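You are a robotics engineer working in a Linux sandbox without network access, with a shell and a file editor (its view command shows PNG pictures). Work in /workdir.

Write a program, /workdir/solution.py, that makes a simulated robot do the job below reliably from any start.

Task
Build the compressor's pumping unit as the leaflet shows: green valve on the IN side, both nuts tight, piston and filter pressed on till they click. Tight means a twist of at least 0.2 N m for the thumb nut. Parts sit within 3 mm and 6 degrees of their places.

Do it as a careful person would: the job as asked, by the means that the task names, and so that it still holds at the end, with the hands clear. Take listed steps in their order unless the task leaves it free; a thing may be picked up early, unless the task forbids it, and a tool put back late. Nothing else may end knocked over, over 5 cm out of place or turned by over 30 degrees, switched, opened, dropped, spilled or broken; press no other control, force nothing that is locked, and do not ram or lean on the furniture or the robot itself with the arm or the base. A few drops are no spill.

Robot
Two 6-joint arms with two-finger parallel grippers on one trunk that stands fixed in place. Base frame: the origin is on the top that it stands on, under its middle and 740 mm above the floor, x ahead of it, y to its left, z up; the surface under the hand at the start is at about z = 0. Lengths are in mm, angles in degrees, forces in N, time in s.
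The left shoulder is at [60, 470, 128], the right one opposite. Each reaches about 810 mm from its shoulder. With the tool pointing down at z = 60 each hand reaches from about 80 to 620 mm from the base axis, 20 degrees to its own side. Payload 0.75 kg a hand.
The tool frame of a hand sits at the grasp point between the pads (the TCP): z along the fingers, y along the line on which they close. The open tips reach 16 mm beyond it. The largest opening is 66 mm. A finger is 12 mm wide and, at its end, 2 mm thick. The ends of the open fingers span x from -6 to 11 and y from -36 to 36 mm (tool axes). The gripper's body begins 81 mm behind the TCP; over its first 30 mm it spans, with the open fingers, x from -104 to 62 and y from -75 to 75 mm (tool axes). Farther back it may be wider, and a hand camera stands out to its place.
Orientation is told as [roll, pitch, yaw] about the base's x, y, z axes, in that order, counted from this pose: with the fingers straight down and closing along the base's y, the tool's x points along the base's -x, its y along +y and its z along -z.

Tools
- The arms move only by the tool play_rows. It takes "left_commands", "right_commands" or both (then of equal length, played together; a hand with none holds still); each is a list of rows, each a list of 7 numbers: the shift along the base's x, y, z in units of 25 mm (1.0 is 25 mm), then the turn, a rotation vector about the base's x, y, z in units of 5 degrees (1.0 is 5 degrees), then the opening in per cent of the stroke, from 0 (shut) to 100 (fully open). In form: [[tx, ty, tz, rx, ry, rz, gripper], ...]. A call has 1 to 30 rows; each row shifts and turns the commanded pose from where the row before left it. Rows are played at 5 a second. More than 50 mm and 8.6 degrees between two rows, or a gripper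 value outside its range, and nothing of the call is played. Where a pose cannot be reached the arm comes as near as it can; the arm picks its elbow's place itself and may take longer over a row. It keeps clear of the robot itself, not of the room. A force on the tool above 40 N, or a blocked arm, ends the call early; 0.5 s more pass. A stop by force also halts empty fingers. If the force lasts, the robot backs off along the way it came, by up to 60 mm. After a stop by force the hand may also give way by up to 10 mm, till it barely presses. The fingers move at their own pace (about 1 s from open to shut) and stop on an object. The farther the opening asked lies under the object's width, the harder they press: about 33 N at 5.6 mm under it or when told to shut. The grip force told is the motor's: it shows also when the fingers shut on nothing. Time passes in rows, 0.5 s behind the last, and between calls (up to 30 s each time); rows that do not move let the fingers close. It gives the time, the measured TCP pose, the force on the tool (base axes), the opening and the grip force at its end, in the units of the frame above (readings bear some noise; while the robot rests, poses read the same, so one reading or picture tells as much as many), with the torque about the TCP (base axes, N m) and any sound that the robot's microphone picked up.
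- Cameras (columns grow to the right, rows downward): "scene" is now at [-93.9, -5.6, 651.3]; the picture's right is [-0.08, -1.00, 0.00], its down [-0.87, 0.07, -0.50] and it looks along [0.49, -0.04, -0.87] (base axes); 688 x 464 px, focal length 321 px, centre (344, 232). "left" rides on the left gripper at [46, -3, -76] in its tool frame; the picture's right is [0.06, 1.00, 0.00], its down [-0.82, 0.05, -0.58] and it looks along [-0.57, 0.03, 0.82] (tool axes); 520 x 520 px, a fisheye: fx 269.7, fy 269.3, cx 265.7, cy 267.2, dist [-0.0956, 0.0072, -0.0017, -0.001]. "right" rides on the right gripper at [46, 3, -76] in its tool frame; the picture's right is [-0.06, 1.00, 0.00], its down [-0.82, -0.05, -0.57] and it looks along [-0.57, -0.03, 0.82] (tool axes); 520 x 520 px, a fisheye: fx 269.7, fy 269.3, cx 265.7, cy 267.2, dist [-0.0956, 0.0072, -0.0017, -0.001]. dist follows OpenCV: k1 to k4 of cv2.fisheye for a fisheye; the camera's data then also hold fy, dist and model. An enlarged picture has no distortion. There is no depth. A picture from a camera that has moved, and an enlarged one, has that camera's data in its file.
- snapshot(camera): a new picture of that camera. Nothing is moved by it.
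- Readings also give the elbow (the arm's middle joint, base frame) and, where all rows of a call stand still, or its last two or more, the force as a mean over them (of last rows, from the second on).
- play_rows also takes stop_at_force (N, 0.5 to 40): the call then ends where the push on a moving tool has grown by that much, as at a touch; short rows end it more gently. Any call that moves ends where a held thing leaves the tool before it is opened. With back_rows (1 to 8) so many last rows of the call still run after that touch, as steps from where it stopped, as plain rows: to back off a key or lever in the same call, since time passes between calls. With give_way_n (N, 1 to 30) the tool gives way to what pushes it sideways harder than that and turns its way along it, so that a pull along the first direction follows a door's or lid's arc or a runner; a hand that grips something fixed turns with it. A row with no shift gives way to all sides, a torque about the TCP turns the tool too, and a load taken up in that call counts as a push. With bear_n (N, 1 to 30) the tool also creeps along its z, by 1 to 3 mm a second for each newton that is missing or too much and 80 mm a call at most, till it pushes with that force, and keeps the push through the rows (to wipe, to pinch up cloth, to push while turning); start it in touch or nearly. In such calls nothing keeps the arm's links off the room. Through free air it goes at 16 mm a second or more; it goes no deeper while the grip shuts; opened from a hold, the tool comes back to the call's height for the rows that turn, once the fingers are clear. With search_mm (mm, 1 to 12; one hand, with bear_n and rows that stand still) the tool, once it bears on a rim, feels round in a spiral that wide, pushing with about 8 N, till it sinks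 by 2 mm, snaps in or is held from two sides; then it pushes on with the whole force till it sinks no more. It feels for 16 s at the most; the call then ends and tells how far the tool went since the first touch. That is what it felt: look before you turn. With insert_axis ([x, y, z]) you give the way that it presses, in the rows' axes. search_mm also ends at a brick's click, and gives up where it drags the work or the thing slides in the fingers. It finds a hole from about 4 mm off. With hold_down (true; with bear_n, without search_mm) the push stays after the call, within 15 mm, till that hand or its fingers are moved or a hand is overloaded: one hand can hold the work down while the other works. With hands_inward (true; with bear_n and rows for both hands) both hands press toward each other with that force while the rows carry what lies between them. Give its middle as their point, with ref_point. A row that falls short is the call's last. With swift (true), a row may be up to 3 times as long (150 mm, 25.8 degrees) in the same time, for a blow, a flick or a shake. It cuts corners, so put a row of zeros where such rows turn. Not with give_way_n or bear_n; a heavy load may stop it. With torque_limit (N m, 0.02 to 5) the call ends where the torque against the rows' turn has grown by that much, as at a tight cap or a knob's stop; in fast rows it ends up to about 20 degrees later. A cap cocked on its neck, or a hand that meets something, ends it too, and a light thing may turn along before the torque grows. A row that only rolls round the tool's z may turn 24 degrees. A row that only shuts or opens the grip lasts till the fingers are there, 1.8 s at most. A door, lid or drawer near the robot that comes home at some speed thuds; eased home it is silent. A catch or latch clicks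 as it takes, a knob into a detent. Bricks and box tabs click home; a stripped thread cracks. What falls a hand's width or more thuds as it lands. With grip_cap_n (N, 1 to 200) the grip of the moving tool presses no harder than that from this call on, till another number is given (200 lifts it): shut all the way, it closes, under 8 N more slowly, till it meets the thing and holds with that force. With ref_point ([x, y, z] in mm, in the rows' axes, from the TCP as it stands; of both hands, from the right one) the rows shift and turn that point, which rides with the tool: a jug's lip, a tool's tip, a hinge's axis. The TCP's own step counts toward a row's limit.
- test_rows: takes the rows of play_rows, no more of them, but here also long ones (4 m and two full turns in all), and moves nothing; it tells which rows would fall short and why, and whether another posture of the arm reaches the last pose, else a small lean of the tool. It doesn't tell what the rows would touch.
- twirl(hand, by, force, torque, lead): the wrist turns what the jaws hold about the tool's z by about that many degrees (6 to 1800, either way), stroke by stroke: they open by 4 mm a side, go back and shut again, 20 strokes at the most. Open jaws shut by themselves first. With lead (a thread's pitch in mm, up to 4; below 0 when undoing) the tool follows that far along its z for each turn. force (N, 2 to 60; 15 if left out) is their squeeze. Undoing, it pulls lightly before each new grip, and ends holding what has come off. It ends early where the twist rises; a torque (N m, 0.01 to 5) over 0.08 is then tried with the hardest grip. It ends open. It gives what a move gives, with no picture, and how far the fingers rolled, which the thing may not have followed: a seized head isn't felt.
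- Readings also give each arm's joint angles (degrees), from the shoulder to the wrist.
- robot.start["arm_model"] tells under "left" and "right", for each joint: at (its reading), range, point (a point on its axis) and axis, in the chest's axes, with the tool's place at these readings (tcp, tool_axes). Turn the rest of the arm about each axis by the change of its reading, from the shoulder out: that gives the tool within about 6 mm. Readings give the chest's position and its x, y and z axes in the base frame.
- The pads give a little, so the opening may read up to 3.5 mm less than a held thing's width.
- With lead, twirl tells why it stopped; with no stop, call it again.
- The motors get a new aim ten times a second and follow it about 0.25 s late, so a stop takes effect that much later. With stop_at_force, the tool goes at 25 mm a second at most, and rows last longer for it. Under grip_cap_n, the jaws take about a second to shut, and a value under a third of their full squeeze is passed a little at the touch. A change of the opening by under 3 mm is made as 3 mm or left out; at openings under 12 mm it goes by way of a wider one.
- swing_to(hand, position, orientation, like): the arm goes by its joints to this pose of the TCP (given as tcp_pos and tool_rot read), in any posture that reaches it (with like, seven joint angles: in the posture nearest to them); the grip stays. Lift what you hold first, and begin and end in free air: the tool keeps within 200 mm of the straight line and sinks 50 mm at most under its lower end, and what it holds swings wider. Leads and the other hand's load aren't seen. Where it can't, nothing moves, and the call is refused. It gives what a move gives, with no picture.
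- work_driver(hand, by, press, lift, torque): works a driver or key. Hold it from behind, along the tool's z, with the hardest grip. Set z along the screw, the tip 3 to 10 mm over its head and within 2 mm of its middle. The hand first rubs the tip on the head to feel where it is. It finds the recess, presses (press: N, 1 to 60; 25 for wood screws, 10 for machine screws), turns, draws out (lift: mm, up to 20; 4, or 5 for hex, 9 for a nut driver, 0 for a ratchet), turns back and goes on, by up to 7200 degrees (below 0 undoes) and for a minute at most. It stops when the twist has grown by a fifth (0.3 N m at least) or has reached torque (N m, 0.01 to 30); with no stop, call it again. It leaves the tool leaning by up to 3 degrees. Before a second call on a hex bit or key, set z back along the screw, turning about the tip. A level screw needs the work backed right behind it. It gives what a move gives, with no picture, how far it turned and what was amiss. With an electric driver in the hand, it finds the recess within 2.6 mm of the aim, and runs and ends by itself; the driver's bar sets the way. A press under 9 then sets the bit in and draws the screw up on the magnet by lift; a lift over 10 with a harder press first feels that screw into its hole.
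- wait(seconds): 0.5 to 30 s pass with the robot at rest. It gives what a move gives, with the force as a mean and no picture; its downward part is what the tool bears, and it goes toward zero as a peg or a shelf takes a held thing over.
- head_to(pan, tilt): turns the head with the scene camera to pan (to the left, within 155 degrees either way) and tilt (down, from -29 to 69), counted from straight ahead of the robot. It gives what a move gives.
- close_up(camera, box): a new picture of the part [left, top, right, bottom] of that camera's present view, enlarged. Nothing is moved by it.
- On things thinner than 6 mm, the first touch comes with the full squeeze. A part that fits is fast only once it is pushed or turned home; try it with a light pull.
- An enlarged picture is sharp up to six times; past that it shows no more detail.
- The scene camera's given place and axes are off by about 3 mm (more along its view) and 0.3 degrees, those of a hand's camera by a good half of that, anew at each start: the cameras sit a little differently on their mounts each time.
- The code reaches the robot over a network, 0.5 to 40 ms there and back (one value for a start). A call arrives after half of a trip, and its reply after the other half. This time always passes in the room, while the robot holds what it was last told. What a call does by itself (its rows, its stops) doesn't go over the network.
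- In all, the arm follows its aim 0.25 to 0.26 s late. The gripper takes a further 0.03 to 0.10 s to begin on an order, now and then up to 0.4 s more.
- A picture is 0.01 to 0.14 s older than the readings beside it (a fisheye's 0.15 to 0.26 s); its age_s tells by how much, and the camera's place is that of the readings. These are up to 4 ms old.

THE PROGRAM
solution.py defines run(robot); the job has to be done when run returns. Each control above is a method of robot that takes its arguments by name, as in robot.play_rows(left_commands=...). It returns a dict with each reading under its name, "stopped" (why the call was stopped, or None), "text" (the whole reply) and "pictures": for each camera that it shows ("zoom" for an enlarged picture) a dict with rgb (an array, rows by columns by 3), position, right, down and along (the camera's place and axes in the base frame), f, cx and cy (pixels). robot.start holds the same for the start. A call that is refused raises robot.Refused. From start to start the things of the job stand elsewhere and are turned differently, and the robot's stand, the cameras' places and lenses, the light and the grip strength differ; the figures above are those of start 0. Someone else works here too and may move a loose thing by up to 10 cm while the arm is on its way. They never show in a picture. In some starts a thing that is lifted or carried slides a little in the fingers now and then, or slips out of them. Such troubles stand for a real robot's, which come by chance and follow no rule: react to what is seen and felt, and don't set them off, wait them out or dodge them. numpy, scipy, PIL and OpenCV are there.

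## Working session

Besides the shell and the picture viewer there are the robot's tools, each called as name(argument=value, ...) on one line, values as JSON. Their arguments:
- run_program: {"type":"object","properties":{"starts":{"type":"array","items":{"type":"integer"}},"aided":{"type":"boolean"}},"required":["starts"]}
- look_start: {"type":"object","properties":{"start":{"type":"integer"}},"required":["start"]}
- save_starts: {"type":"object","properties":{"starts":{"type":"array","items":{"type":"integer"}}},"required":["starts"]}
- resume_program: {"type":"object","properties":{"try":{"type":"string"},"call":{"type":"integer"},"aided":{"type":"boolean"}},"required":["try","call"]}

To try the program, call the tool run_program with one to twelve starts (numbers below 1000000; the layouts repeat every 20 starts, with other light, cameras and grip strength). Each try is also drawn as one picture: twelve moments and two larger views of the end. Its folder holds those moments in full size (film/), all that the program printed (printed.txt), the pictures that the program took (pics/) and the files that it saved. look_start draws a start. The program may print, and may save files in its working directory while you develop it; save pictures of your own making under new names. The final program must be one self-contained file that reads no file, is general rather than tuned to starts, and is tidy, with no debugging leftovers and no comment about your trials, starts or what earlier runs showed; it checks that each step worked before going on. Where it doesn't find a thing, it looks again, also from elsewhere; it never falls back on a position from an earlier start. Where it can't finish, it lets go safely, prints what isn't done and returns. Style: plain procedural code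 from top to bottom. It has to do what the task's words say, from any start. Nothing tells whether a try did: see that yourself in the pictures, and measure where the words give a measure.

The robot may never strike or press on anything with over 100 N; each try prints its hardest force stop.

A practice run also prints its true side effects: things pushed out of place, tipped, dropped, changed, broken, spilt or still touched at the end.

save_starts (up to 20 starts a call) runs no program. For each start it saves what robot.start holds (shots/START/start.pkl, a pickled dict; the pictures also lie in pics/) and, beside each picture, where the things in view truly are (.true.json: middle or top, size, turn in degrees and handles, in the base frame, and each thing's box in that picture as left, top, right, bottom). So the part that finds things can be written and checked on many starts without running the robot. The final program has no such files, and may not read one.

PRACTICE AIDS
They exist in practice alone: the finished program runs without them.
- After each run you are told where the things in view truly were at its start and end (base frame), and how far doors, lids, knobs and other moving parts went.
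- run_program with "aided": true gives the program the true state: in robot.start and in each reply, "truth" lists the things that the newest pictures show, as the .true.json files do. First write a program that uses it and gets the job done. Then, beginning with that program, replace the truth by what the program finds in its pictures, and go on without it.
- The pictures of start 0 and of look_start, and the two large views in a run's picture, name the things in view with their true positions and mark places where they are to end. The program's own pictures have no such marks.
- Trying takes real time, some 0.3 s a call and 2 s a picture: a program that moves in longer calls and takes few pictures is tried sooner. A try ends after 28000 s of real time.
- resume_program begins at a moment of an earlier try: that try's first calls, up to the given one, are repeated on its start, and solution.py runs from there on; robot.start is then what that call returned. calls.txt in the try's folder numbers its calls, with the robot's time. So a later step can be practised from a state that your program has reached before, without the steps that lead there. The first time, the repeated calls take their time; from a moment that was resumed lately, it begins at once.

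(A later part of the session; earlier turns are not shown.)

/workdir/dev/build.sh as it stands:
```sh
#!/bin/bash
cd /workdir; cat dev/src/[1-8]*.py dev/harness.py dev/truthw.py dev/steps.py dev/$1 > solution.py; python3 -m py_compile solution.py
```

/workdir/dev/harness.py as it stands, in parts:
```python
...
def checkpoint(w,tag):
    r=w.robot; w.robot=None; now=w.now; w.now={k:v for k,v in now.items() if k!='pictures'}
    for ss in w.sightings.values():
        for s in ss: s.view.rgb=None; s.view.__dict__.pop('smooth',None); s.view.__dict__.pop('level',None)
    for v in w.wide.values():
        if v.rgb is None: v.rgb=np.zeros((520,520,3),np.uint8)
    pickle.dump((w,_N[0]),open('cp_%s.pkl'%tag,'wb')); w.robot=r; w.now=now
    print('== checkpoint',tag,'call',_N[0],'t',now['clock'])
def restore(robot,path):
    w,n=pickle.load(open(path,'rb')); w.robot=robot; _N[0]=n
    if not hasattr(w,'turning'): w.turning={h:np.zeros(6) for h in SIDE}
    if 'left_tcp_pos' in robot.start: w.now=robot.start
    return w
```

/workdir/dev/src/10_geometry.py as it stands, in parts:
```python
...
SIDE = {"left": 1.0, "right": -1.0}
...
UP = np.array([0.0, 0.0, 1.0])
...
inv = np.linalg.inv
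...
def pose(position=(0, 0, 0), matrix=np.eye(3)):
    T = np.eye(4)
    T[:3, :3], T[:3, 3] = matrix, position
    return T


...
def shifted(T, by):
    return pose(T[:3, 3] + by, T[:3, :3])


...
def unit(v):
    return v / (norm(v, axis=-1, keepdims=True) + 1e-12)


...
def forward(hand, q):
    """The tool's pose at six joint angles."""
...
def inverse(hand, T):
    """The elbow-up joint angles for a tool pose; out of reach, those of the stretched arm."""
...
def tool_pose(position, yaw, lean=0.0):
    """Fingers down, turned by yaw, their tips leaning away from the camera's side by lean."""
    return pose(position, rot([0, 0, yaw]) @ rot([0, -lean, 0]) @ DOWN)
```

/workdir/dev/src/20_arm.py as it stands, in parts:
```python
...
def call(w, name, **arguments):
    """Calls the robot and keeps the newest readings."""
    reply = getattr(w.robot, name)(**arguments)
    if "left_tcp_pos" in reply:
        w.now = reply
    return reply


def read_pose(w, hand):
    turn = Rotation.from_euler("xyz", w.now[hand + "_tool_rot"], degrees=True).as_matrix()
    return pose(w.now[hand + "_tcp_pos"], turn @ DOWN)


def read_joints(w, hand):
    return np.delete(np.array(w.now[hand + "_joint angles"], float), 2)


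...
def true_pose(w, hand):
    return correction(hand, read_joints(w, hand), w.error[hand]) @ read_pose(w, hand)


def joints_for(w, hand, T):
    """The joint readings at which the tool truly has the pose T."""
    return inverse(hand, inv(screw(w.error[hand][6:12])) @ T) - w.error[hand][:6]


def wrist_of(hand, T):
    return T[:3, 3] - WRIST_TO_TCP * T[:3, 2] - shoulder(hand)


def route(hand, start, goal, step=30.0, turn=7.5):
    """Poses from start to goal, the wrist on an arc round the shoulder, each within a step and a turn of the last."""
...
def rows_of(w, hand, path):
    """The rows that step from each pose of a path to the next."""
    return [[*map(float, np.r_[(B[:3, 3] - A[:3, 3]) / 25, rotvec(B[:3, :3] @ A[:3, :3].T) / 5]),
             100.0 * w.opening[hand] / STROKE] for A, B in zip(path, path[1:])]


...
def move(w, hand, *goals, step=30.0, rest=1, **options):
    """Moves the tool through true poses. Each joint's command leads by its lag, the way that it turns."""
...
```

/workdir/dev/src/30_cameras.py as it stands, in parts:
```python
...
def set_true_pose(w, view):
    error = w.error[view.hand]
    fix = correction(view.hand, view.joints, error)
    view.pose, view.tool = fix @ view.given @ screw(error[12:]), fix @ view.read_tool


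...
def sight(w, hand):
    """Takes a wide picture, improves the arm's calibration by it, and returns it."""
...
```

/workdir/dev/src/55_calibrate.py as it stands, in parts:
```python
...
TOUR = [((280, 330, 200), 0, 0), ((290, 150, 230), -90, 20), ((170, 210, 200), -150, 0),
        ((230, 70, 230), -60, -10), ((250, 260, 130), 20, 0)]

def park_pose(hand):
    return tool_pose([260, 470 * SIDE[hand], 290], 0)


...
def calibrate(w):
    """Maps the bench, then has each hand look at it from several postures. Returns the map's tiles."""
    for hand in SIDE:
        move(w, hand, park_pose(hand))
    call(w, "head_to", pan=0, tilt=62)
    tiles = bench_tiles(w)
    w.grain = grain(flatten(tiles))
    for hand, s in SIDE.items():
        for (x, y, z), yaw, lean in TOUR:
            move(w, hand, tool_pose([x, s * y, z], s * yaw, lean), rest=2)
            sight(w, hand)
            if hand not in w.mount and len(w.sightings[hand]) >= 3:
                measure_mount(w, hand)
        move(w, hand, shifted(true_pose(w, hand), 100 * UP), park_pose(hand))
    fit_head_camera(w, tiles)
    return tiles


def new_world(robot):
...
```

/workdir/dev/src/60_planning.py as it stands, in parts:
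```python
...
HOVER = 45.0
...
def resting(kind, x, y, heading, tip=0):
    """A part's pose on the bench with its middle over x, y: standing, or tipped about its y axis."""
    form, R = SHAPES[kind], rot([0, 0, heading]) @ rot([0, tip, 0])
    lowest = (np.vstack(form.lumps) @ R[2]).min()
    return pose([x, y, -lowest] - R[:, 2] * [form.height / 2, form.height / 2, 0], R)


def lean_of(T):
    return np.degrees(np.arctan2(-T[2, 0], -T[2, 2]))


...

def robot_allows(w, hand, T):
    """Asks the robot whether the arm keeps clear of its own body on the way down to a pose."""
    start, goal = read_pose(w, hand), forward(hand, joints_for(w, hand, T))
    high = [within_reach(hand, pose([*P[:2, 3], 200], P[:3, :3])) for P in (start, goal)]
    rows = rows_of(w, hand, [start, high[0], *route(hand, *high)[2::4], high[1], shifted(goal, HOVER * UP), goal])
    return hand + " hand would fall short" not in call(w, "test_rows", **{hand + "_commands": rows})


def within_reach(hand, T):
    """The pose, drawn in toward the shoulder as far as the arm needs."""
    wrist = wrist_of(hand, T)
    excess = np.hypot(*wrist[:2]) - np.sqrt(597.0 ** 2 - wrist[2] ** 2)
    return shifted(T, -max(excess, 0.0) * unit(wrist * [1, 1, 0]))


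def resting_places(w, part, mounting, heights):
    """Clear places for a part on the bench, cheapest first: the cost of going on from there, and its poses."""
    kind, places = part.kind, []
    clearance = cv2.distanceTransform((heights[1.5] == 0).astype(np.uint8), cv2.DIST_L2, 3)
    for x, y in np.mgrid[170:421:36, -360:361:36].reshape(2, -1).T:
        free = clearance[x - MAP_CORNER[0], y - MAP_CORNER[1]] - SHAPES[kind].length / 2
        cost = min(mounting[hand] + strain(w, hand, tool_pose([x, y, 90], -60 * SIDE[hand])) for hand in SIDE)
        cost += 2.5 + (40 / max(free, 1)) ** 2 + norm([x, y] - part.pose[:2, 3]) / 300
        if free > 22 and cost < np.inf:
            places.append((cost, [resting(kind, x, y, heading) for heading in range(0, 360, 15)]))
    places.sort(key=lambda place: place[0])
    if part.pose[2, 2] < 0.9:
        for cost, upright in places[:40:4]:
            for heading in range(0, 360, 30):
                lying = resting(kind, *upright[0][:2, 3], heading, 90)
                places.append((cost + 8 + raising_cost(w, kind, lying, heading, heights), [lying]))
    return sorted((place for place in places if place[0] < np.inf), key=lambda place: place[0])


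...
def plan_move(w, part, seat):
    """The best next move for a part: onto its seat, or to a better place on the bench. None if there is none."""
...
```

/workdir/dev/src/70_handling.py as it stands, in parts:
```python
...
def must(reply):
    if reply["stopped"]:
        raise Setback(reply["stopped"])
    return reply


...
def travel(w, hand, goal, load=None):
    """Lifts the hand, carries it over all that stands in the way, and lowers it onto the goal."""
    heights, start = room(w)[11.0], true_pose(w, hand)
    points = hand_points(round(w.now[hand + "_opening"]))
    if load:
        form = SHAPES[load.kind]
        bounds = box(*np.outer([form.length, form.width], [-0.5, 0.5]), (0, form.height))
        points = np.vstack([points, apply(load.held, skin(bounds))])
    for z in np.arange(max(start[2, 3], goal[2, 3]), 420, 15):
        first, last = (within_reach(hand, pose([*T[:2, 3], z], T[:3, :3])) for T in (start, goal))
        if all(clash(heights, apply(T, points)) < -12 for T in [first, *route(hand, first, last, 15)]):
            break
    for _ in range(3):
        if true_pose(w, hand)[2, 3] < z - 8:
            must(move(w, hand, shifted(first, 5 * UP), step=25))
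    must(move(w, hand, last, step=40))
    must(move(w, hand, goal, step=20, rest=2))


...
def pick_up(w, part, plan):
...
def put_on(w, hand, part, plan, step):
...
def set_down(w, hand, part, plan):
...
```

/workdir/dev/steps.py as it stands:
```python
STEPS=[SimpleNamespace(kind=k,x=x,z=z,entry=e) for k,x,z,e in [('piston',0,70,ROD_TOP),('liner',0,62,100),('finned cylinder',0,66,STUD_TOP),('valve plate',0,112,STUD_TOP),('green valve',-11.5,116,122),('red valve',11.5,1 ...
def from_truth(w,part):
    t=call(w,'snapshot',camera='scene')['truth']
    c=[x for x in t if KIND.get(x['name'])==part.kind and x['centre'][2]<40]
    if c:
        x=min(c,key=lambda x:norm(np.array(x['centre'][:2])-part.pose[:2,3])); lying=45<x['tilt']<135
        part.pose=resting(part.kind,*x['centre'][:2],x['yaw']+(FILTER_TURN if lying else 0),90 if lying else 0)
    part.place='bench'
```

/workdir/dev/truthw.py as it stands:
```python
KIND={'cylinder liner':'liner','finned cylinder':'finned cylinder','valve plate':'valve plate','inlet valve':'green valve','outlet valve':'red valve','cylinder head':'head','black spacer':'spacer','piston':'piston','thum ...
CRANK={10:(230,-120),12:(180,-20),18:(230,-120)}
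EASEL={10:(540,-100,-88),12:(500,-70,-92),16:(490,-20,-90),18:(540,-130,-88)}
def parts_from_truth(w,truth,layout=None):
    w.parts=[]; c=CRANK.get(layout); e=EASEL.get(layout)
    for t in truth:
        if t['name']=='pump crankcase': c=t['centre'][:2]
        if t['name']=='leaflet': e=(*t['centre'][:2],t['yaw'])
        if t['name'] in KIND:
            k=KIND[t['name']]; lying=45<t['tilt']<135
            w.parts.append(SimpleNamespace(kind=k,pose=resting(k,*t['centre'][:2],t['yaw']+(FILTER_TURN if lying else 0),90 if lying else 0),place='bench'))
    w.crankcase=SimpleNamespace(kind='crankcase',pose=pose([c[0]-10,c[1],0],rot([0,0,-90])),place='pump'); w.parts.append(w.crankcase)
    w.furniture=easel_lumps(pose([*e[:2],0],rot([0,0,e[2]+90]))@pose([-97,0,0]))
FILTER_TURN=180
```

```bash
cd /workdir/dev; grep -n -m1 -B3 "test_rows" <(tail -44 ../runs/028_start0/calls.txt); cat > exp17.py <<'E'
def run(robot):
    w=restore(robot,'/workdir/runs/027_start0/cp_10.pkl')
    part=[p for p in w.parts if p.kind=='filter'][0]
    part.pose=resting('filter',170,144,0)
    print(read_pose(w,'left'),read_joints(w,'left'))
    global call
    c=call; n=[0]
    def call(w,name,**a):
        r=c(w,name,**a)
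        if name=='test_rows':
            n[0]+=1
            if n[0]<4: print(len(list(a.values())[0]),{k:v for k,v in r.items() if k not in('truth','text','pictures')})
        return r
    plan=plan_move(w,part,w.crankcase.pose@pose([0,0,146]))
E
./build.sh exp17.py
```

```text
2-533 814.6 s play_rows
3-534 815.7 s play_rows
4-535 817.4 s play_rows
5:536 818.2 s test_rows
```

resume_program(try="028_start0", call=535, aided=false)

```text
start 0: the program ran to its end; ended at 819 s after 40 calls; force stops 0; side effects: none; picture: runs/029_start0/film.png
truly, at the start (base frame, mm): cylinder liner middle [447.0, 167.0, 25.0], turned 58.0 degrees; finned cylinder middle [386.0, 326.0, 23.0], turned 18.0 degrees; valve plate middle [451.0, -27.0, 5.0], turned -94.0 degrees; inlet valve middle [116.0, -75.0, 10.0], turned 42.0 degrees; outlet valve middle [219.0, -205.0, 10.0], turned -43.0 degrees; cylinder head middle [205.0, -332.0, 18.0], turned -13.0 degrees; black spacer middle [298.0, -91.0, 4.0], turned -96.0 degrees; black spacer middle [463.0, -229.0, 4.0], turned -155.0 degrees; piston middle [268.0, 235.0, 14.0], turned 77.0 degrees; thumb nut middle [272.0, -201.0, 7.0], turned 159.0 degrees; thumb nut middle [211.0, -28.0, 7.0], turned -103.0 degrees; intake filter middle [203.0, -82.0, 15.0], turned -14.0 degrees; pump crankcase middle [330.0, 30.0, 81.0], turned -90.0 degrees; leaflet middle [626.0, 60.0, 133.0], turned -97.0 degrees
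truly, at the end (base frame, mm): finned cylinder middle [319.0, 30.0, 89.0], turned -90.0 degrees; valve plate middle [319.0, 30.0, 117.0], turned -89.0 degrees; cylinder head middle [318.0, 30.0, 140.0], turned 91.0 degrees; black spacer middle [318.0, 65.0, 150.0], turned -74.0 degrees; black spacer middle [319.0, -4.0, 150.0], turned -121.0 degrees; thumb nut middle [319.0, 64.0, 160.0], turned 156.0 degrees; thumb nut middle [319.0, -4.0, 160.0], turned -67.0 degrees; intake filter middle [170.0, 145.0, 22.0], turned -108.0 degrees; pump crankcase middle [329.0, 30.0, 81.0], turned -90.0 degrees
[[ -0.2   1.   -0.2 171.5]
 [  0.6   0.3   0.7 136. ]
 [  0.8  -0.   -0.6  77.2]
 [  0.    0.    0.    1. ]] [ 71.5  38.   76.1   0.1 116.1  -2. ]
6 {'stopped': None, 'left hand would fall short': 'row 1, 2 (row 1: joint 5 at its end (1 is at the shoulder); short by 60.0 mm and 0.0 degrees; another posture of the arm reaches the last pose)'}
6 {'stopped': None, 'left hand would fall short': 'row 1, 2 (row 1: joint 5 at its end (1 is at the shoulder); short by 60.0 mm and 0.0 degrees; another posture of the arm reaches the last pose)'}
6 {'stopped': None, 'left hand would fall short': 'row 1, 2 (row 1: joint 5 at its end (1 is at the shoulder); short by 60.0 mm and 0.0 degrees; another posture of the arm reaches the last pose)'}
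```

```bash
cd /workdir/dev; python3 - <<'E'
import pickle,glob,numpy as np
z=[]
for s in range(20):
    d=pickle.load(open(f'../shots/{s}/start.pkl','rb')); z.append(d['left_tcp_pos']+d['right_tcp_pos'])
z=np.array(z); print(z.min(0),z.max(0))
p='src/60_planning.py'; s=open(p).read()
old=s[s.index("def robot_allows"):s.index("def resting_places")]
new='''def lifted(hand, T, z):
    """The pose at another height, drawn in and leaning less as far as the arm needs."""
    for _ in range(5):
        T = pose([*T[:2, 3], z], T[:3, :3])
        wrist = wrist_of(hand, T)
        excess = np.hypot(*wrist[:2]) - np.sqrt(597.0 ** 2 - wrist[2] ** 2)
        q = inverse(hand, shifted(T, -max(excess, 0.0) * unit(wrist * [1, 1, 0])))
        T = forward(hand, [*q[:4], min(q[4], 122), q[5]])
    return T


def robot_allows(w, hand, T):
    """Asks the robot whether the arm keeps clear of its own body on the way down to a pose."""
    start, goal = read_pose(w, hand), forward(hand, joints_for(w, hand, T))
    high = [lifted(hand, P, 200) for P in (start, goal)]
    rows = rows_of(w, hand, [start, high[0], *route(hand, *high)[2::4], high[1], shifted(goal, HOVER * UP), goal])
    short = call(w, "test_rows", **{hand + "_commands": rows}).get(hand + " hand would fall short", "")
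    return str(len(rows)) not in re.findall(r"\\d+", short.split("(")[0])


'''
s=s.replace(old,new); open(p,'w').write(s)
p='src/10_geometry.py'; s=open(p).read(); s="import re\n"+s; open(p,'w').write(s)
p='src/70_handling.py'; s=open(p).read()
s=s.replace("first, last = (within_reach(hand, pose([*T[:2, 3], z], T[:3, :3])) for T in (start, goal))","first, last = lifted(hand, start, z), lifted(hand, goal, z)")
s=s.replace('''            must(move(w, hand, shifted(first, 5 * UP), step=25))
    must(move(w, hand, last, step=40))
    must(move(w, hand, goal, step=20, rest=2))''','''            must(move(w, hand, lifted(hand, start, (true_pose(w, hand)[2, 3] + z) / 2), shifted(first, 5 * UP), step=25))
    must(move(w, hand, last, step=40))
    must(move(w, hand, lifted(hand, goal, (goal[2, 3] + z) / 2), goal, step=20, rest=2))''')
open(p,'w').write(s)
p='src/55_calibrate.py'; s=open(p).read()
s=s.replace("((230, 70, 230), -60, -10), ((250, 260, 130), 20, 0)]","((230, 70, 230), -60, -10), ((250, 290, 130), 20, 0)]")
s=s.replace('''            move(w, hand, tool_pose([x, s * y, z], s * yaw, lean), rest=2)''','''            move(w, hand, *(tool_pose([x, s * y, h], s * yaw, lean) for h in (max(z, 210), z)), rest=2)''')
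open(p,'w').write(s)
E
cat > exp17.py <<'E'
def run(robot):
    w=restore(robot,'/workdir/runs/027_start0/cp_10.pkl')
    part=[p for p in w.parts if p.kind=='filter'][0]
    part.pose=resting('filter',170,144,0); w.busy='left'; w.opening['left']=48
    for i,step in list(enumerate(STEPS))[11:]:
        while part.place!='pump':
            plan=plan_move(w,part,w.crankcase.pose@pose([step.x,0,step.z]))
            print(step.kind,plan.hand,lean_of(plan.tool),plan.final,plan.goal[:3,3],lean_of(plan.goal@inv(plan.held)))
            if w.busy not in (None,plan.hand): travel(w,w.busy,park_pose(w.busy))
            w.busy=plan.hand
            pick_up(w,part,plan)
            put_on(w,plan.hand,part,plan,step) if plan.final else set_down(w,plan.hand,part,plan)
        checkpoint(w,str(i))
    travel(w,w.busy,park_pose(w.busy))
E
./build.sh exp17.py
```

```text
[ 271.1   58.1  202.9  247.2 -429.7  233.7] [397.2 470.8 307.5 357.3 -14.5 357.3]
```

resume_program(try="028_start0", call=535, aided=false)

```text
start 0: the program ran to its end; ended at 857 s after 31 calls; force stops 0; side effects: none; picture: runs/030_start0/film.png
truly, at the start (base frame, mm): cylinder liner middle [447.0, 167.0, 25.0], turned 58.0 degrees; finned cylinder middle [386.0, 326.0, 23.0], turned 18.0 degrees; valve plate middle [451.0, -27.0, 5.0], turned -94.0 degrees; inlet valve middle [116.0, -75.0, 10.0], turned 42.0 degrees; outlet valve middle [219.0, -205.0, 10.0], turned -43.0 degrees; cylinder head middle [205.0, -332.0, 18.0], turned -13.0 degrees; black spacer middle [298.0, -91.0, 4.0], turned -96.0 degrees; black spacer middle [463.0, -229.0, 4.0], turned -155.0 degrees; piston middle [268.0, 235.0, 14.0], turned 77.0 degrees; thumb nut middle [272.0, -201.0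, 7.0], turned 159.0 degrees; thumb nut middle [211.0, -28.0, 7.0], turned -103.0 degrees; intake filter middle [203.0, -82.0, 15.0], turned -14.0 degrees; pump crankcase middle [330.0, 30.0, 81.0], turned -90.0 degrees; leaflet middle [626.0, 60.0, 133.0], turned -97.0 degrees
truly, at the end (base frame, mm): finned cylinder middle [319.0, 30.0, 89.0], turned -90.0 degrees; valve plate middle [319.0, 30.0, 117.0], turned -89.0 degrees; cylinder head middle [318.0, 30.0, 140.0], turned 91.0 degrees; black spacer middle [319.0, -4.0, 150.0], turned -121.0 degrees; thumb nut middle [319.0, 64.0, 160.0], turned 156.0 degrees; thumb nut middle [319.0, -4.0, 160.0], turned -67.0 degrees; intake filter middle [318.0, 30.0, 168.0], turned -108.0 degrees; pressure gauge middle [290.0, 673.0, 43.0], turned -90.0 degrees; regulator bonnet middle [405.0, 670.0, 32.0], turned -90.0 degrees; wooden stand middle [290.0, 725.0, 11.0], turned -90.0 degrees; blue coupler middle [290.0, 777.0, 34.0], turned -90.0 degrees; valve plunger middle [380.0, 800.0, 25.0], turned -90.0 degrees
filter left 5.0 True [318.8  29.  145.9] 4.9999999999987566
[0]  locate filter [-0.  -0.2  0.6] 0.91
  settle [0.7 1.3 9.6] [-1.  -0.1 -0.5]
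  gripped 27.9 32.9 [-0.6  0.2 -1.3]
[1]  hold [ 0.9 -1.2  0.9] [0.1 0.4 0. ] 0.98 27.9
[2]  hold [-0.   0.1 -0. ] [-0. -0.  0.] 0.99 27.9
[3]  pump [-0.2 -0.1  0.1] [ 0.  -0.   0.1] 0.9 91
  settle [1.2 1.2 8.9] [-1.5 -0.6  4.1] [ 0.4  0.6 -0.9]
  sink 9>9.9 7>3.9 3>0.1 3>-0.0 left 1.3 [5.5, -9.4, 8.8]
  foot at [ -0.1  -0.3 147.2]
  press 13 [  0.2  -0.4 146.6] [1.1, -3.3, 15.3]
  >> 508 play_rows snap
  press 17 [  1.3  -0.1 145.6] [1.3, -2.5, 20.3]
True
== checkpoint 11 call 510 t 850.1
```

```bash
cd /workdir/dev
cat > exp18.py <<'E'
def run(robot):
    w=new_world(robot)
    global snapshot
    sn=snapshot; views=[]
    def snapshot(w,c):
        v=sn(w,c); views.append(v); return v
    tiles=calibrate(w)
    truth=call(w,'snapshot',camera='scene')['truth']
    for hand,s in SIDE.items():
        move(w,hand,tool_pose([380,s*330,260],-90*s),tool_pose([380,s*170,210],-90*s),rest=2); sight(w,hand)
        move(w,hand,tool_pose([380,s*330,260],-90*s),park_pose(hand))
    for v in views:
        if v.hand: set_true_pose(w,v)
    print({h:len(w.sightings[h]) for h in SIDE},w.mount,w.error['scene'],w.now['clock'])
    w.robot=None
    pickle.dump(dict(w=w,tiles=tiles,views=[v for v in views if v.hand],truth=truth),open('data.pkl','wb'))
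E
./build.sh exp18.py
```

```text
(no output)
```

run_program(starts=[20,21,22,23,24,25,26,27,28,29], aided=true)

```text
start 20: the program ran to its end; ended at 78 s after 41 calls; force stops 0; side effects: none; picture: runs/031_start20/film.png
truly, at the start (base frame, mm): cylinder liner middle [447.0, 167.0, 25.0], turned 58.0 degrees; finned cylinder middle [386.0, 326.0, 23.0], turned 18.0 degrees; valve plate middle [451.0, -27.0, 5.0], turned -94.0 degrees; inlet valve middle [116.0, -75.0, 10.0], turned 42.0 degrees; outlet valve middle [219.0, -205.0, 10.0], turned -43.0 degrees; cylinder head middle [205.0, -332.0, 18.0], turned -13.0 degrees; black spacer middle [298.0, -91.0, 4.0], turned -96.0 degrees; black spacer middle [463.0, -229.0, 4.0], turned -155.0 degrees; piston middle [268.0, 235.0, 14.0], turned 77.0 degrees; thumb nut middle [272.0, -201.0, 7.0], turned 159.0 degrees; thumb nut middle [211.0, -28.0, 7.0], turned -103.0 degrees; intake filter middle [203.0, -82.0, 15.0], turned -14.0 degrees; pump crankcase middle [330.0, 30.0, 81.0], turned -90.0 degrees; leaflet middle [626.0, 60.0, 133.0], turned -97.0 degrees
truly, at the end (base frame, mm): cylinder liner middle [447.0, 167.0, 25.0], turned 58.0 degrees; finned cylinder middle [386.0, 326.0, 23.0], turned 18.0 degrees; valve plate middle [451.0, -27.0, 5.0], turned -94.0 degrees; inlet valve middle [116.0, -75.0, 10.0], turned 42.0 degrees; outlet valve middle [219.0, -205.0, 10.0], turned -43.0 degrees; cylinder head middle [205.0, -332.0, 18.0], turned -13.0 degrees; black spacer middle [298.0, -91.0, 4.0], turned -96.0 degrees; black spacer middle [463.0, -229.0, 4.0], turned -155.0 degrees; piston middle [268.0, 235.0, 14.0], turned 77.0 degrees; thumb nut middle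 [272.0, -201.0, 7.0], turned 159.0 degrees; thumb nut middle [211.0, -28.0, 7.0], turned -103.0 degrees; intake filter middle [203.0, -82.0, 15.0], turned -14.0 degrees; pressure gauge middle [290.0, 673.0, 43.0], turned -90.0 degrees; regulator bonnet middle [405.0, 670.0, 32.0], turned -90.0 degrees; wooden stand middle [290.0, 725.0, 11.0], turned -90.0 degrees; blue coupler middle [290.0, 777.0, 34.0], turned -90.0 degrees
{'left': 6, 'right': 6} {'left': array([-1.2, -0.5,  0.1]), 'right': array([1.1, 0.2, 2.4])} [ 1.3 -0.2  0.3 -0.  -0.   0.1] 78.2

start 21: the program ran to its end; ended at 80 s after 41 calls; force stops 0; side effects: none; picture: runs/031_start21/film.png
truly, at the start (base frame, mm): cylinder liner middle [87.0, 198.0, 25.0], turned -176.0 degrees; finned cylinder middle [393.0, 225.0, 23.0], turned -110.0 degrees; valve plate middle [259.0, 354.0, 5.0], turned 2.0 degrees; inlet valve middle [202.0, -225.0, 10.0], turned 93.0 degrees; outlet valve middle [391.0, -127.0, 10.0], turned -68.0 degrees; cylinder head middle [420.0, -9.0, 18.0], turned 176.0 degrees; black spacer middle [432.0, -102.0, 4.0], turned -64.0 degrees; black spacer middle [387.0, 61.0, 4.0], turned 120.0 degrees; piston middle [423.0, 367.0, 14.0], turned 152.0 degrees; thumb nut middle [298.0, -59.0, 7.0], turned 39.0 degrees; thumb nut middle [373.0, -171.0, 7.0], turned -155.0 degrees; intake filter middle [337.0, -261.0, 15.0], turned 168.0 degrees; pump crankcase middle [280.0, 80.0, 81.0], turned -90.0 degrees; leaflet middle [605.0, 98.0, 133.0], turned -97.0 degrees
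truly, at the end (base frame, mm): cylinder liner middle [87.0, 198.0, 25.0], turned -176.0 degrees; finned cylinder middle [393.0, 225.0, 23.0], turned -110.0 degrees; valve plate middle [259.0, 354.0, 5.0], turned 2.0 degrees; inlet valve middle [202.0, -225.0, 10.0], turned 93.0 degrees; outlet valve middle [391.0, -127.0, 10.0], turned -68.0 degrees; cylinder head middle [420.0, -9.0, 18.0], turned 176.0 degrees; black spacer middle [432.0, -102.0, 4.0], turned -64.0 degrees; black spacer middle [387.0, 61.0, 4.0], turned 120.0 degrees; piston middle [423.0, 367.0, 14.0], turned 152.0 degrees; thumb nut middle [298.0, -59.0, 7.0], turned 39.0 degrees; thumb nut middle [373.0, -171.0, 7.0], turned -155.0 degrees; intake filter middle [337.0, -261.0, 15.0], turned 168.0 degrees; pressure gauge middle [240.0, 723.0, 43.0], turned -90.0 degrees; regulator bonnet middle [355.0, 720.0, 32.0], turned -90.0 degrees; wooden stand middle [240.0, 775.0, 11.0], turned -90.0 degrees; blue coupler middle [240.0, 827.0, 34.0], turned -90.0 degrees
{'left': 6, 'right': 6} {'left': array([ 0.9, -1.1,  0.3]), 'right': array([ 1.2, -2.6,  2.2])} [ 2.4  0.6  4.4  0.   0.  -0. ] 79.6

start 22: the program ran to its end; ended at 81 s after 41 calls; force stops 0; side effects: none; picture: runs/031_start22/film.png
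truly, at the start (base frame, mm): cylinder liner middle [489.0, 392.0, 25.0], turned -88.0 degrees; finned cylinder middle [390.0, 205.0, 23.0], turned -82.0 degrees; valve plate middle [153.0, 148.0, 5.0], turned 59.0 degrees; inlet valve middle [413.0, -306.0, 10.0], turned -2.0 degrees; outlet valve middle [193.0, -193.0, 10.0], turned 13.0 degrees; cylinder head middle [83.0, -112.0, 18.0], turned -165.0 degrees; black spacer middle [108.0, -285.0, 4.0], turned -126.0 degrees; black spacer middle [352.0, -63.0, 4.0], turned -128.0 degrees; piston middle [185.0, 313.0, 14.0], turned -134.0 degrees; thumb nut middle [433.0, -79.0, 7.0], turned 150.0 degrees; thumb nut middle [334.0, -200.0, 7.0], turned 130.0 degrees; intake filter middle [94.0, 28.0, 15.0], turned 36.0 degrees; pump crankcase middle [280.0, 80.0, 81.0], turned -90.0 degrees; leaflet middle [574.0, -41.0, 133.0], turned -87.0 degrees
truly, at the end (base frame, mm): cylinder liner middle [489.0, 392.0, 25.0], turned -88.0 degrees; finned cylinder middle [390.0, 205.0, 23.0], turned -82.0 degrees; valve plate middle [153.0, 148.0, 5.0], turned 59.0 degrees; inlet valve middle [413.0, -306.0, 10.0], turned -2.0 degrees; outlet valve middle [193.0, -193.0, 10.0], turned 13.0 degrees; cylinder head middle [83.0, -112.0, 18.0], turned -165.0 degrees; black spacer middle [108.0, -285.0, 4.0], turned -126.0 degrees; black spacer middle [352.0, -63.0, 4.0], turned -128.0 degrees; piston middle [185.0, 313.0, 14.0], turned -134.0 degrees; thumb nut middle [433.0, -79.0, 7.0], turned 150.0 degrees; thumb nut middle [334.0, -200.0, 7.0], turned 130.0 degrees; intake filter middle [94.0, 28.0, 15.0], turned 36.0 degrees; regulator bonnet middle [355.0, 720.0, 32.0], turned -90.0 degrees; wooden stand middle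 [240.0, 775.0, 11.0], turned -90.0 degrees
{'left': 6, 'right': 6} {'left': array([-1.9,  1.7,  2.3]), 'right': array([ 0.4, -1.1, -0.5])} [ 0.6  2.1 -6.8  0.1 -0.2  0.2] 80.8

start 23: the program ran to its end; ended at 80 s after 41 calls; force stops 0; side effects: none; picture: runs/031_start23/film.png
truly, at the start (base frame, mm): cylinder liner middle [251.0, 226.0, 25.0], turned -49.0 degrees; finned cylinder middle [359.0, 438.0, 23.0], turned -170.0 degrees; valve plate middle [219.0, 361.0, 5.0], turned 59.0 degrees; inlet valve middle [132.0, -100.0, 10.0], turned 164.0 degrees; outlet valve middle [269.0, -163.0, 10.0], turned -118.0 degrees; cylinder head middle [91.0, -210.0, 18.0], turned 157.0 degrees; black spacer middle [325.0, -279.0, 4.0], turned 142.0 degrees; black spacer middle [348.0, -73.0, 4.0], turned 167.0 degrees; piston middle [325.0, 269.0, 14.0], turned 48.0 degrees; thumb nut middle [232.0, -66.0, 7.0], turned 81.0 degrees; thumb nut middle [410.0, -1.0, 7.0], turned 142.0 degrees; intake filter middle [183.0, -180.0, 15.0], turned 172.0 degrees; pump crankcase middle [280.0, 80.0, 81.0], turned -90.0 degrees; leaflet middle [576.0, 172.0, 133.0], turned -92.0 degrees
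truly, at the end (base frame, mm): cylinder liner middle [251.0, 226.0, 25.0], turned -49.0 degrees; finned cylinder middle [359.0, 438.0, 23.0], turned -170.0 degrees; valve plate middle [219.0, 361.0, 5.0], turned 59.0 degrees; inlet valve middle [132.0, -100.0, 10.0], turned 164.0 degrees; outlet valve middle [269.0, -163.0, 10.0], turned -118.0 degrees; cylinder head middle [91.0, -210.0, 18.0], turned 157.0 degrees; black spacer middle [325.0, -279.0, 4.0], turned 142.0 degrees; black spacer middle [348.0, -73.0, 4.0], turned 167.0 degrees; piston middle [325.0, 269.0, 14.0], turned 48.0 degrees; thumb nut middle [232.0, -66.0, 7.0], turned 81.0 degrees; thumb nut middle [410.0, -1.0, 7.0], turned 142.0 degrees; intake filter middle [183.0, -180.0, 15.0], turned 172.0 degrees; pressure gauge middle [240.0, 723.0, 43.0], turned -90.0 degrees; regulator bonnet middle [355.0, 720.0, 32.0], turned -90.0 degrees; wooden stand middle [240.0, 775.0, 11.0], turned -90.0 degrees
{'left': 6, 'right': 6} {'left': array([ 1.6,  1.2, -0.1]), 'right': array([ 0.1, -1.1, -1.9])} [ 1.9 -0.7 -0.5  0.1 -0.2 -0. ] 79.7

start 24: the program ran to its end; ended at 80 s after 41 calls; force stops 0; side effects: none; picture: runs/031_start24/film.png
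truly, at the start (base frame, mm): cylinder liner middle [200.0, 357.0, 25.0], turned 50.0 degrees; finned cylinder middle [162.0, 238.0, 23.0], turned -25.0 degrees; valve plate middle [259.0, 74.0, 5.0], turned -157.0 degrees; inlet valve middle [114.0, -220.0, 10.0], turned -148.0 degrees; outlet valve middle [157.0, 137.0, 10.0], turned -38.0 degrees; cylinder head middle [240.0, -163.0, 18.0], turned 26.0 degrees; black spacer middle [22.0, 123.0, 4.0], turned -8.0 degrees; black spacer middle [-49.0, -198.0, 4.0], turned -2.0 degrees; piston middle [39.0, 286.0, 14.0], turned 106.0 degrees; thumb nut middle [236.0, -69.0, 7.0], turned 157.0 degrees; thumb nut middle [420.0, -219.0, 7.0], turned -144.0 degrees; intake filter middle [128.0, -274.0, 15.0], turned -156.0 degrees; leaflet middle [452.0, 52.0, 133.0], turned -96.0 degrees; pump crankcase middle [130.0, 30.0, 81.0], turned -90.0 degrees
truly, at the end (base frame, mm): cylinder liner middle [200.0, 357.0, 25.0], turned 50.0 degrees; finned cylinder middle [162.0, 238.0, 23.0], turned -25.0 degrees; valve plate middle [259.0, 74.0, 5.0], turned -157.0 degrees; inlet valve middle [114.0, -220.0, 10.0], turned -148.0 degrees; outlet valve middle [157.0, 137.0, 10.0], turned -38.0 degrees; cylinder head middle [240.0, -163.0, 18.0], turned 26.0 degrees; black spacer middle [22.0, 123.0, 4.0], turned -8.0 degrees; black spacer middle [-49.0, -198.0, 4.0], turned -2.0 degrees; piston middle [39.0, 286.0, 14.0], turned 106.0 degrees; thumb nut middle [236.0, -69.0, 7.0], turned 157.0 degrees; thumb nut middle [420.0, -219.0, 7.0], turned -144.0 degrees; intake filter middle [128.0, -274.0, 15.0], turned -156.0 degrees; regulator bonnet middle [205.0, 670.0, 32.0], turned -90.0 degrees; pressure gauge middle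 [90.0, 673.0, 43.0], turned -90.0 degrees; wooden stand middle [90.0, 725.0, 11.0], turned -90.0 degrees; blue coupler middle [90.0, 777.0, 34.0], turned -90.0 degrees
{'left': 6, 'right': 6} {'left': array([0.9, 0.9, 0.4]), 'right': array([-0.5, -0.9, -2.1])} [ 0.4  0.3  0.2  0.1 -0.1  0.1] 80.2

start 25: the program ran to its end; ended at 80 s after 41 calls; force stops 0; side effects: none; picture: runs/031_start25/film.png
truly, at the start (base frame, mm): cylinder liner middle [84.0, 191.0, 25.0], turned -123.0 degrees; finned cylinder middle [353.0, 26.0, 23.0], turned 176.0 degrees; valve plate middle [454.0, 257.0, 5.0], turned -150.0 degrees; inlet valve middle [155.0, 96.0, 10.0], turned 148.0 degrees; outlet valve middle [140.0, -107.0, 10.0], turned 35.0 degrees; cylinder head middle [17.0, -120.0, 18.0], turned -13.0 degrees; black spacer middle [354.0, -191.0, 4.0], turned -140.0 degrees; black spacer middle [296.0, -399.0, 4.0], turned 118.0 degrees; piston middle [265.0, 327.0, 14.0], turned 137.0 degrees; thumb nut middle [313.0, -209.0, 7.0], turned -92.0 degrees; thumb nut middle [359.0, -289.0, 7.0], turned 132.0 degrees; intake filter middle [70.0, -241.0, 15.0], turned 99.0 degrees; pump crankcase middle [230.0, -20.0, 81.0], turned -90.0 degrees; leaflet middle [540.0, -36.0, 133.0], turned -87.0 degrees
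truly, at the end (base frame, mm): cylinder liner middle [84.0, 191.0, 25.0], turned -123.0 degrees; finned cylinder middle [353.0, 26.0, 23.0], turned 176.0 degrees; valve plate middle [454.0, 257.0, 5.0], turned -150.0 degrees; inlet valve middle [155.0, 96.0, 10.0], turned 148.0 degrees; outlet valve middle [140.0, -107.0, 10.0], turned 35.0 degrees; cylinder head middle [17.0, -120.0, 18.0], turned -13.0 degrees; black spacer middle [354.0, -191.0, 4.0], turned -140.0 degrees; black spacer middle [296.0, -399.0, 4.0], turned 118.0 degrees; piston middle [265.0, 327.0, 14.0], turned 137.0 degrees; thumb nut middle [313.0, -209.0, 7.0], turned -92.0 degrees; thumb nut middle [359.0, -289.0, 7.0], turned 132.0 degrees; intake filter middle [70.0, -241.0, 15.0], turned 99.0 degrees; pressure gauge middle [190.0, 623.0, 43.0], turned -90.0 degrees; regulator bonnet middle [305.0, 620.0, 32.0], turned -90.0 degrees; wooden stand middle [190.0, 675.0, 11.0], turned -90.0 degrees; blue coupler middle [190.0, 727.0, 34.0], turned -90.0 degrees
{'left': 6, 'right': 6} {'left': array([-1. ,  1.7, -0.7]), 'right': array([-2. , -0.3, -0.2])} [ 0.7 -1.8 -3.3  0.  -0.1 -0. ] 79.8

start 26: the program ran to its end; ended at 79 s after 41 calls; force stops 0; side effects: none; picture: runs/031_start26/film.png
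truly, at the start (base frame, mm): cylinder liner middle [308.0, 386.0, 25.0], turned -10.0 degrees; finned cylinder middle [330.0, 199.0, 23.0], turned -54.0 degrees; valve plate middle [85.0, 236.0, 5.0], turned -8.0 degrees; inlet valve middle [270.0, -282.0, 10.0], turned 117.0 degrees; outlet valve middle [372.0, -167.0, 10.0], turned -100.0 degrees; cylinder head middle [477.0, -306.0, 18.0], turned 90.0 degrees; black spacer middle [172.0, -308.0, 4.0], turned 168.0 degrees; black spacer middle [308.0, -121.0, 4.0], turned 63.0 degrees; piston middle [261.0, 100.0, 14.0], turned 158.0 degrees; thumb nut middle [328.0, -329.0, 7.0], turned -132.0 degrees; thumb nut middle [323.0, -188.0, 7.0], turned -88.0 degrees; intake filter middle [352.0, -78.0, 15.0], turned 2.0 degrees; pump crankcase middle [230.0, -20.0, 81.0], turned -90.0 degrees; leaflet middle [520.0, -11.0, 133.0], turned -95.0 degrees
truly, at the end (base frame, mm): cylinder liner middle [308.0, 386.0, 25.0], turned -10.0 degrees; finned cylinder middle [330.0, 199.0, 23.0], turned -54.0 degrees; valve plate middle [85.0, 236.0, 5.0], turned -8.0 degrees; inlet valve middle [270.0, -282.0, 10.0], turned 117.0 degrees; outlet valve middle [372.0, -167.0, 10.0], turned -100.0 degrees; cylinder head middle [477.0, -306.0, 18.0], turned 90.0 degrees; black spacer middle [172.0, -308.0, 4.0], turned 168.0 degrees; black spacer middle [308.0, -121.0, 4.0], turned 63.0 degrees; piston middle [261.0, 100.0, 14.0], turned 158.0 degrees; thumb nut middle [328.0, -329.0, 7.0], turned -132.0 degrees; thumb nut middle [323.0, -188.0, 7.0], turned -88.0 degrees; intake filter middle [352.0, -78.0, 15.0], turned 2.0 degrees; pressure gauge middle [190.0, 623.0, 43.0], turned -90.0 degrees; regulator bonnet middle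 [305.0, 620.0, 32.0], turned -90.0 degrees; wooden stand middle [190.0, 675.0, 11.0], turned -90.0 degrees; blue coupler middle [190.0, 727.0, 34.0], turned -90.0 degrees
{'left': 6, 'right': 6} {'left': array([ 1.4, -0.6, -1.8]), 'right': array([ 2.4, -0.4, -0.2])} [ 3.5 -0.7  0.3  0.1 -0.1 -0.2] 78.9

start 27: the program ran to its end; ended at 80 s after 41 calls; force stops 0; side effects: none; picture: runs/031_start27/film.png
truly, at the start (base frame, mm): cylinder liner middle [283.0, 336.0, 25.0], turned -133.0 degrees; finned cylinder middle [353.0, 245.0, 23.0], turned 165.0 degrees; valve plate middle [402.0, 113.0, 5.0], turned -64.0 degrees; inlet valve middle [146.0, 16.0, 10.0], turned -75.0 degrees; outlet valve middle [186.0, 29.0, 10.0], turned -94.0 degrees; cylinder head middle [242.0, -171.0, 18.0], turned -23.0 degrees; black spacer middle [332.0, -201.0, 4.0], turned 8.0 degrees; black spacer middle [438.0, -122.0, 4.0], turned 180.0 degrees; piston middle [263.0, 224.0, 14.0], turned 62.0 degrees; thumb nut middle [326.0, -344.0, 7.0], turned 129.0 degrees; thumb nut middle [439.0, -43.0, 7.0], turned 120.0 degrees; intake filter middle [11.0, -180.0, 15.0], turned 76.0 degrees; pump crankcase middle [280.0, -20.0, 81.0], turned -90.0 degrees; leaflet middle [587.0, 100.0, 133.0], turned -85.0 degrees
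truly, at the end (base frame, mm): cylinder liner middle [283.0, 336.0, 25.0], turned -133.0 degrees; finned cylinder middle [353.0, 245.0, 23.0], turned 165.0 degrees; valve plate middle [402.0, 113.0, 5.0], turned -64.0 degrees; inlet valve middle [146.0, 16.0, 10.0], turned -75.0 degrees; outlet valve middle [186.0, 29.0, 10.0], turned -94.0 degrees; cylinder head middle [242.0, -171.0, 18.0], turned -23.0 degrees; black spacer middle [332.0, -201.0, 4.0], turned 8.0 degrees; black spacer middle [438.0, -122.0, 4.0], turned 180.0 degrees; piston middle [263.0, 224.0, 14.0], turned 62.0 degrees; thumb nut middle [326.0, -344.0, 7.0], turned 129.0 degrees; thumb nut middle [439.0, -43.0, 7.0], turned 120.0 degrees; intake filter middle [11.0, -180.0, 15.0], turned 76.0 degrees; pressure gauge middle [240.0, 623.0, 43.0], turned -90.0 degrees; regulator bonnet middle [355.0, 620.0, 32.0], turned -90.0 degrees; wooden stand middle [240.0, 675.0, 11.0], turned -90.0 degrees; blue coupler middle [240.0, 727.0, 34.0], turned -90.0 degrees
{'left': 6, 'right': 6} {'left': array([1.2, 1.4, 0.9]), 'right': array([0.6, 1.3, 1.7])} [ 0.5  2.3 -2.4  0.1  0.3 -0.2] 80.1

start 28: the program ran to its end; ended at 79 s after 41 calls; force stops 0; side effects: none; picture: runs/031_start28/film.png
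truly, at the start (base frame, mm): cylinder liner middle [236.0, 152.0, 25.0], turned -22.0 degrees; finned cylinder middle [427.0, 205.0, 23.0], turned -116.0 degrees; valve plate middle [334.0, 245.0, 5.0], turned -100.0 degrees; inlet valve middle [272.0, -153.0, 10.0], turned 91.0 degrees; outlet valve middle [510.0, 65.0, 10.0], turned 118.0 degrees; cylinder head middle [391.0, -176.0, 18.0], turned -92.0 degrees; black spacer middle [321.0, -158.0, 4.0], turned 163.0 degrees; black spacer middle [238.0, -36.0, 4.0], turned 58.0 degrees; piston middle [493.0, 308.0, 14.0], turned 17.0 degrees; thumb nut middle [149.0, -68.0, 7.0], turned -76.0 degrees; thumb nut middle [341.0, -354.0, 7.0], turned -24.0 degrees; intake filter middle [440.0, 106.0, 15.0], turned -121.0 degrees; pump crankcase middle [330.0, 30.0, 81.0], turned -90.0 degrees; leaflet middle [652.0, -26.0, 133.0], turned -89.0 degrees
truly, at the end (base frame, mm): cylinder liner middle [236.0, 152.0, 25.0], turned -22.0 degrees; finned cylinder middle [427.0, 205.0, 23.0], turned -116.0 degrees; valve plate middle [334.0, 245.0, 5.0], turned -100.0 degrees; inlet valve middle [272.0, -153.0, 10.0], turned 91.0 degrees; outlet valve middle [510.0, 65.0, 10.0], turned 118.0 degrees; cylinder head middle [391.0, -176.0, 18.0], turned -92.0 degrees; black spacer middle [321.0, -158.0, 4.0], turned 163.0 degrees; black spacer middle [238.0, -36.0, 4.0], turned 58.0 degrees; piston middle [493.0, 308.0, 14.0], turned 17.0 degrees; thumb nut middle [149.0, -68.0, 7.0], turned -76.0 degrees; thumb nut middle [341.0, -354.0, 7.0], turned -24.0 degrees; intake filter middle [440.0, 106.0, 15.0], turned -121.0 degrees; pressure gauge middle [290.0, 673.0, 43.0], turned -90.0 degrees; regulator bonnet middle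 [405.0, 670.0, 32.0], turned -90.0 degrees; wooden stand middle [290.0, 725.0, 11.0], turned -90.0 degrees; blue coupler middle [290.0, 777.0, 34.0], turned -90.0 degrees
{'left': 6, 'right': 6} {'left': array([0.4, 0.2, 1.2]), 'right': array([ 0.4, -2.4, -0.1])} [ 0.8 -0.2 -0.3 -0.  -0.  -0. ] 79.4

start 29: the program ran to its end; ended at 79 s after 41 calls; force stops 0; side effects: none; picture: runs/031_start29/film.png
truly, at the start (base frame, mm): cylinder liner middle [191.0, 205.0, 25.0], turned -37.0 degrees; finned cylinder middle [290.0, 317.0, 23.0], turned 162.0 degrees; valve plate middle [335.0, 82.0, 5.0], turned 78.0 degrees; inlet valve middle [317.0, -127.0, 10.0], turned 49.0 degrees; outlet valve middle [379.0, -138.0, 10.0], turned -26.0 degrees; cylinder head middle [197.0, -460.0, 18.0], turned -85.0 degrees; black spacer middle [482.0, -245.0, 4.0], turned 31.0 degrees; black spacer middle [271.0, -169.0, 4.0], turned 152.0 degrees; piston middle [157.0, -190.0, 14.0], turned -142.0 degrees; thumb nut middle [95.0, -124.0, 7.0], turned -12.0 degrees; thumb nut middle [321.0, -440.0, 7.0], turned 83.0 degrees; intake filter middle [238.0, -214.0, 15.0], turned 0.0 degrees; leaflet middle [521.0, 15.0, 133.0], turned -92.0 degrees; pump crankcase middle [230.0, -70.0, 81.0], turned -90.0 degrees
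truly, at the end (base frame, mm): cylinder liner middle [191.0, 205.0, 25.0], turned -37.0 degrees; finned cylinder middle [290.0, 317.0, 23.0], turned 162.0 degrees; valve plate middle [335.0, 82.0, 5.0], turned 78.0 degrees; inlet valve middle [317.0, -127.0, 10.0], turned 49.0 degrees; outlet valve middle [379.0, -138.0, 10.0], turned -26.0 degrees; cylinder head middle [197.0, -460.0, 18.0], turned -85.0 degrees; black spacer middle [271.0, -169.0, 4.0], turned 152.0 degrees; piston middle [157.0, -190.0, 14.0], turned -142.0 degrees; thumb nut middle [95.0, -124.0, 7.0], turned -12.0 degrees; thumb nut middle [321.0, -440.0, 7.0], turned 83.0 degrees; intake filter middle [238.0, -214.0, 15.0], turned 0.0 degrees; pressure gauge middle [190.0, 573.0, 43.0], turned -90.0 degrees; regulator bonnet middle [305.0, 570.0, 32.0], turned -90.0 degrees; wooden stand middle [190.0, 625.0, 11.0], turned -90.0 degrees; blue coupler middle [190.0, 677.0, 34.0], turned -90.0 degrees; valve plunger middle [280.0, 700.0, 25.0], turned -90.0 degrees
{'left': 6, 'right': 6} {'left': array([-1.8,  0.5,  0.6]), 'right': array([ 2.8,  0.3, -4. ])} [ 0.1  1.8  1.3 -0.  -0.  -0. ] 78.7
```

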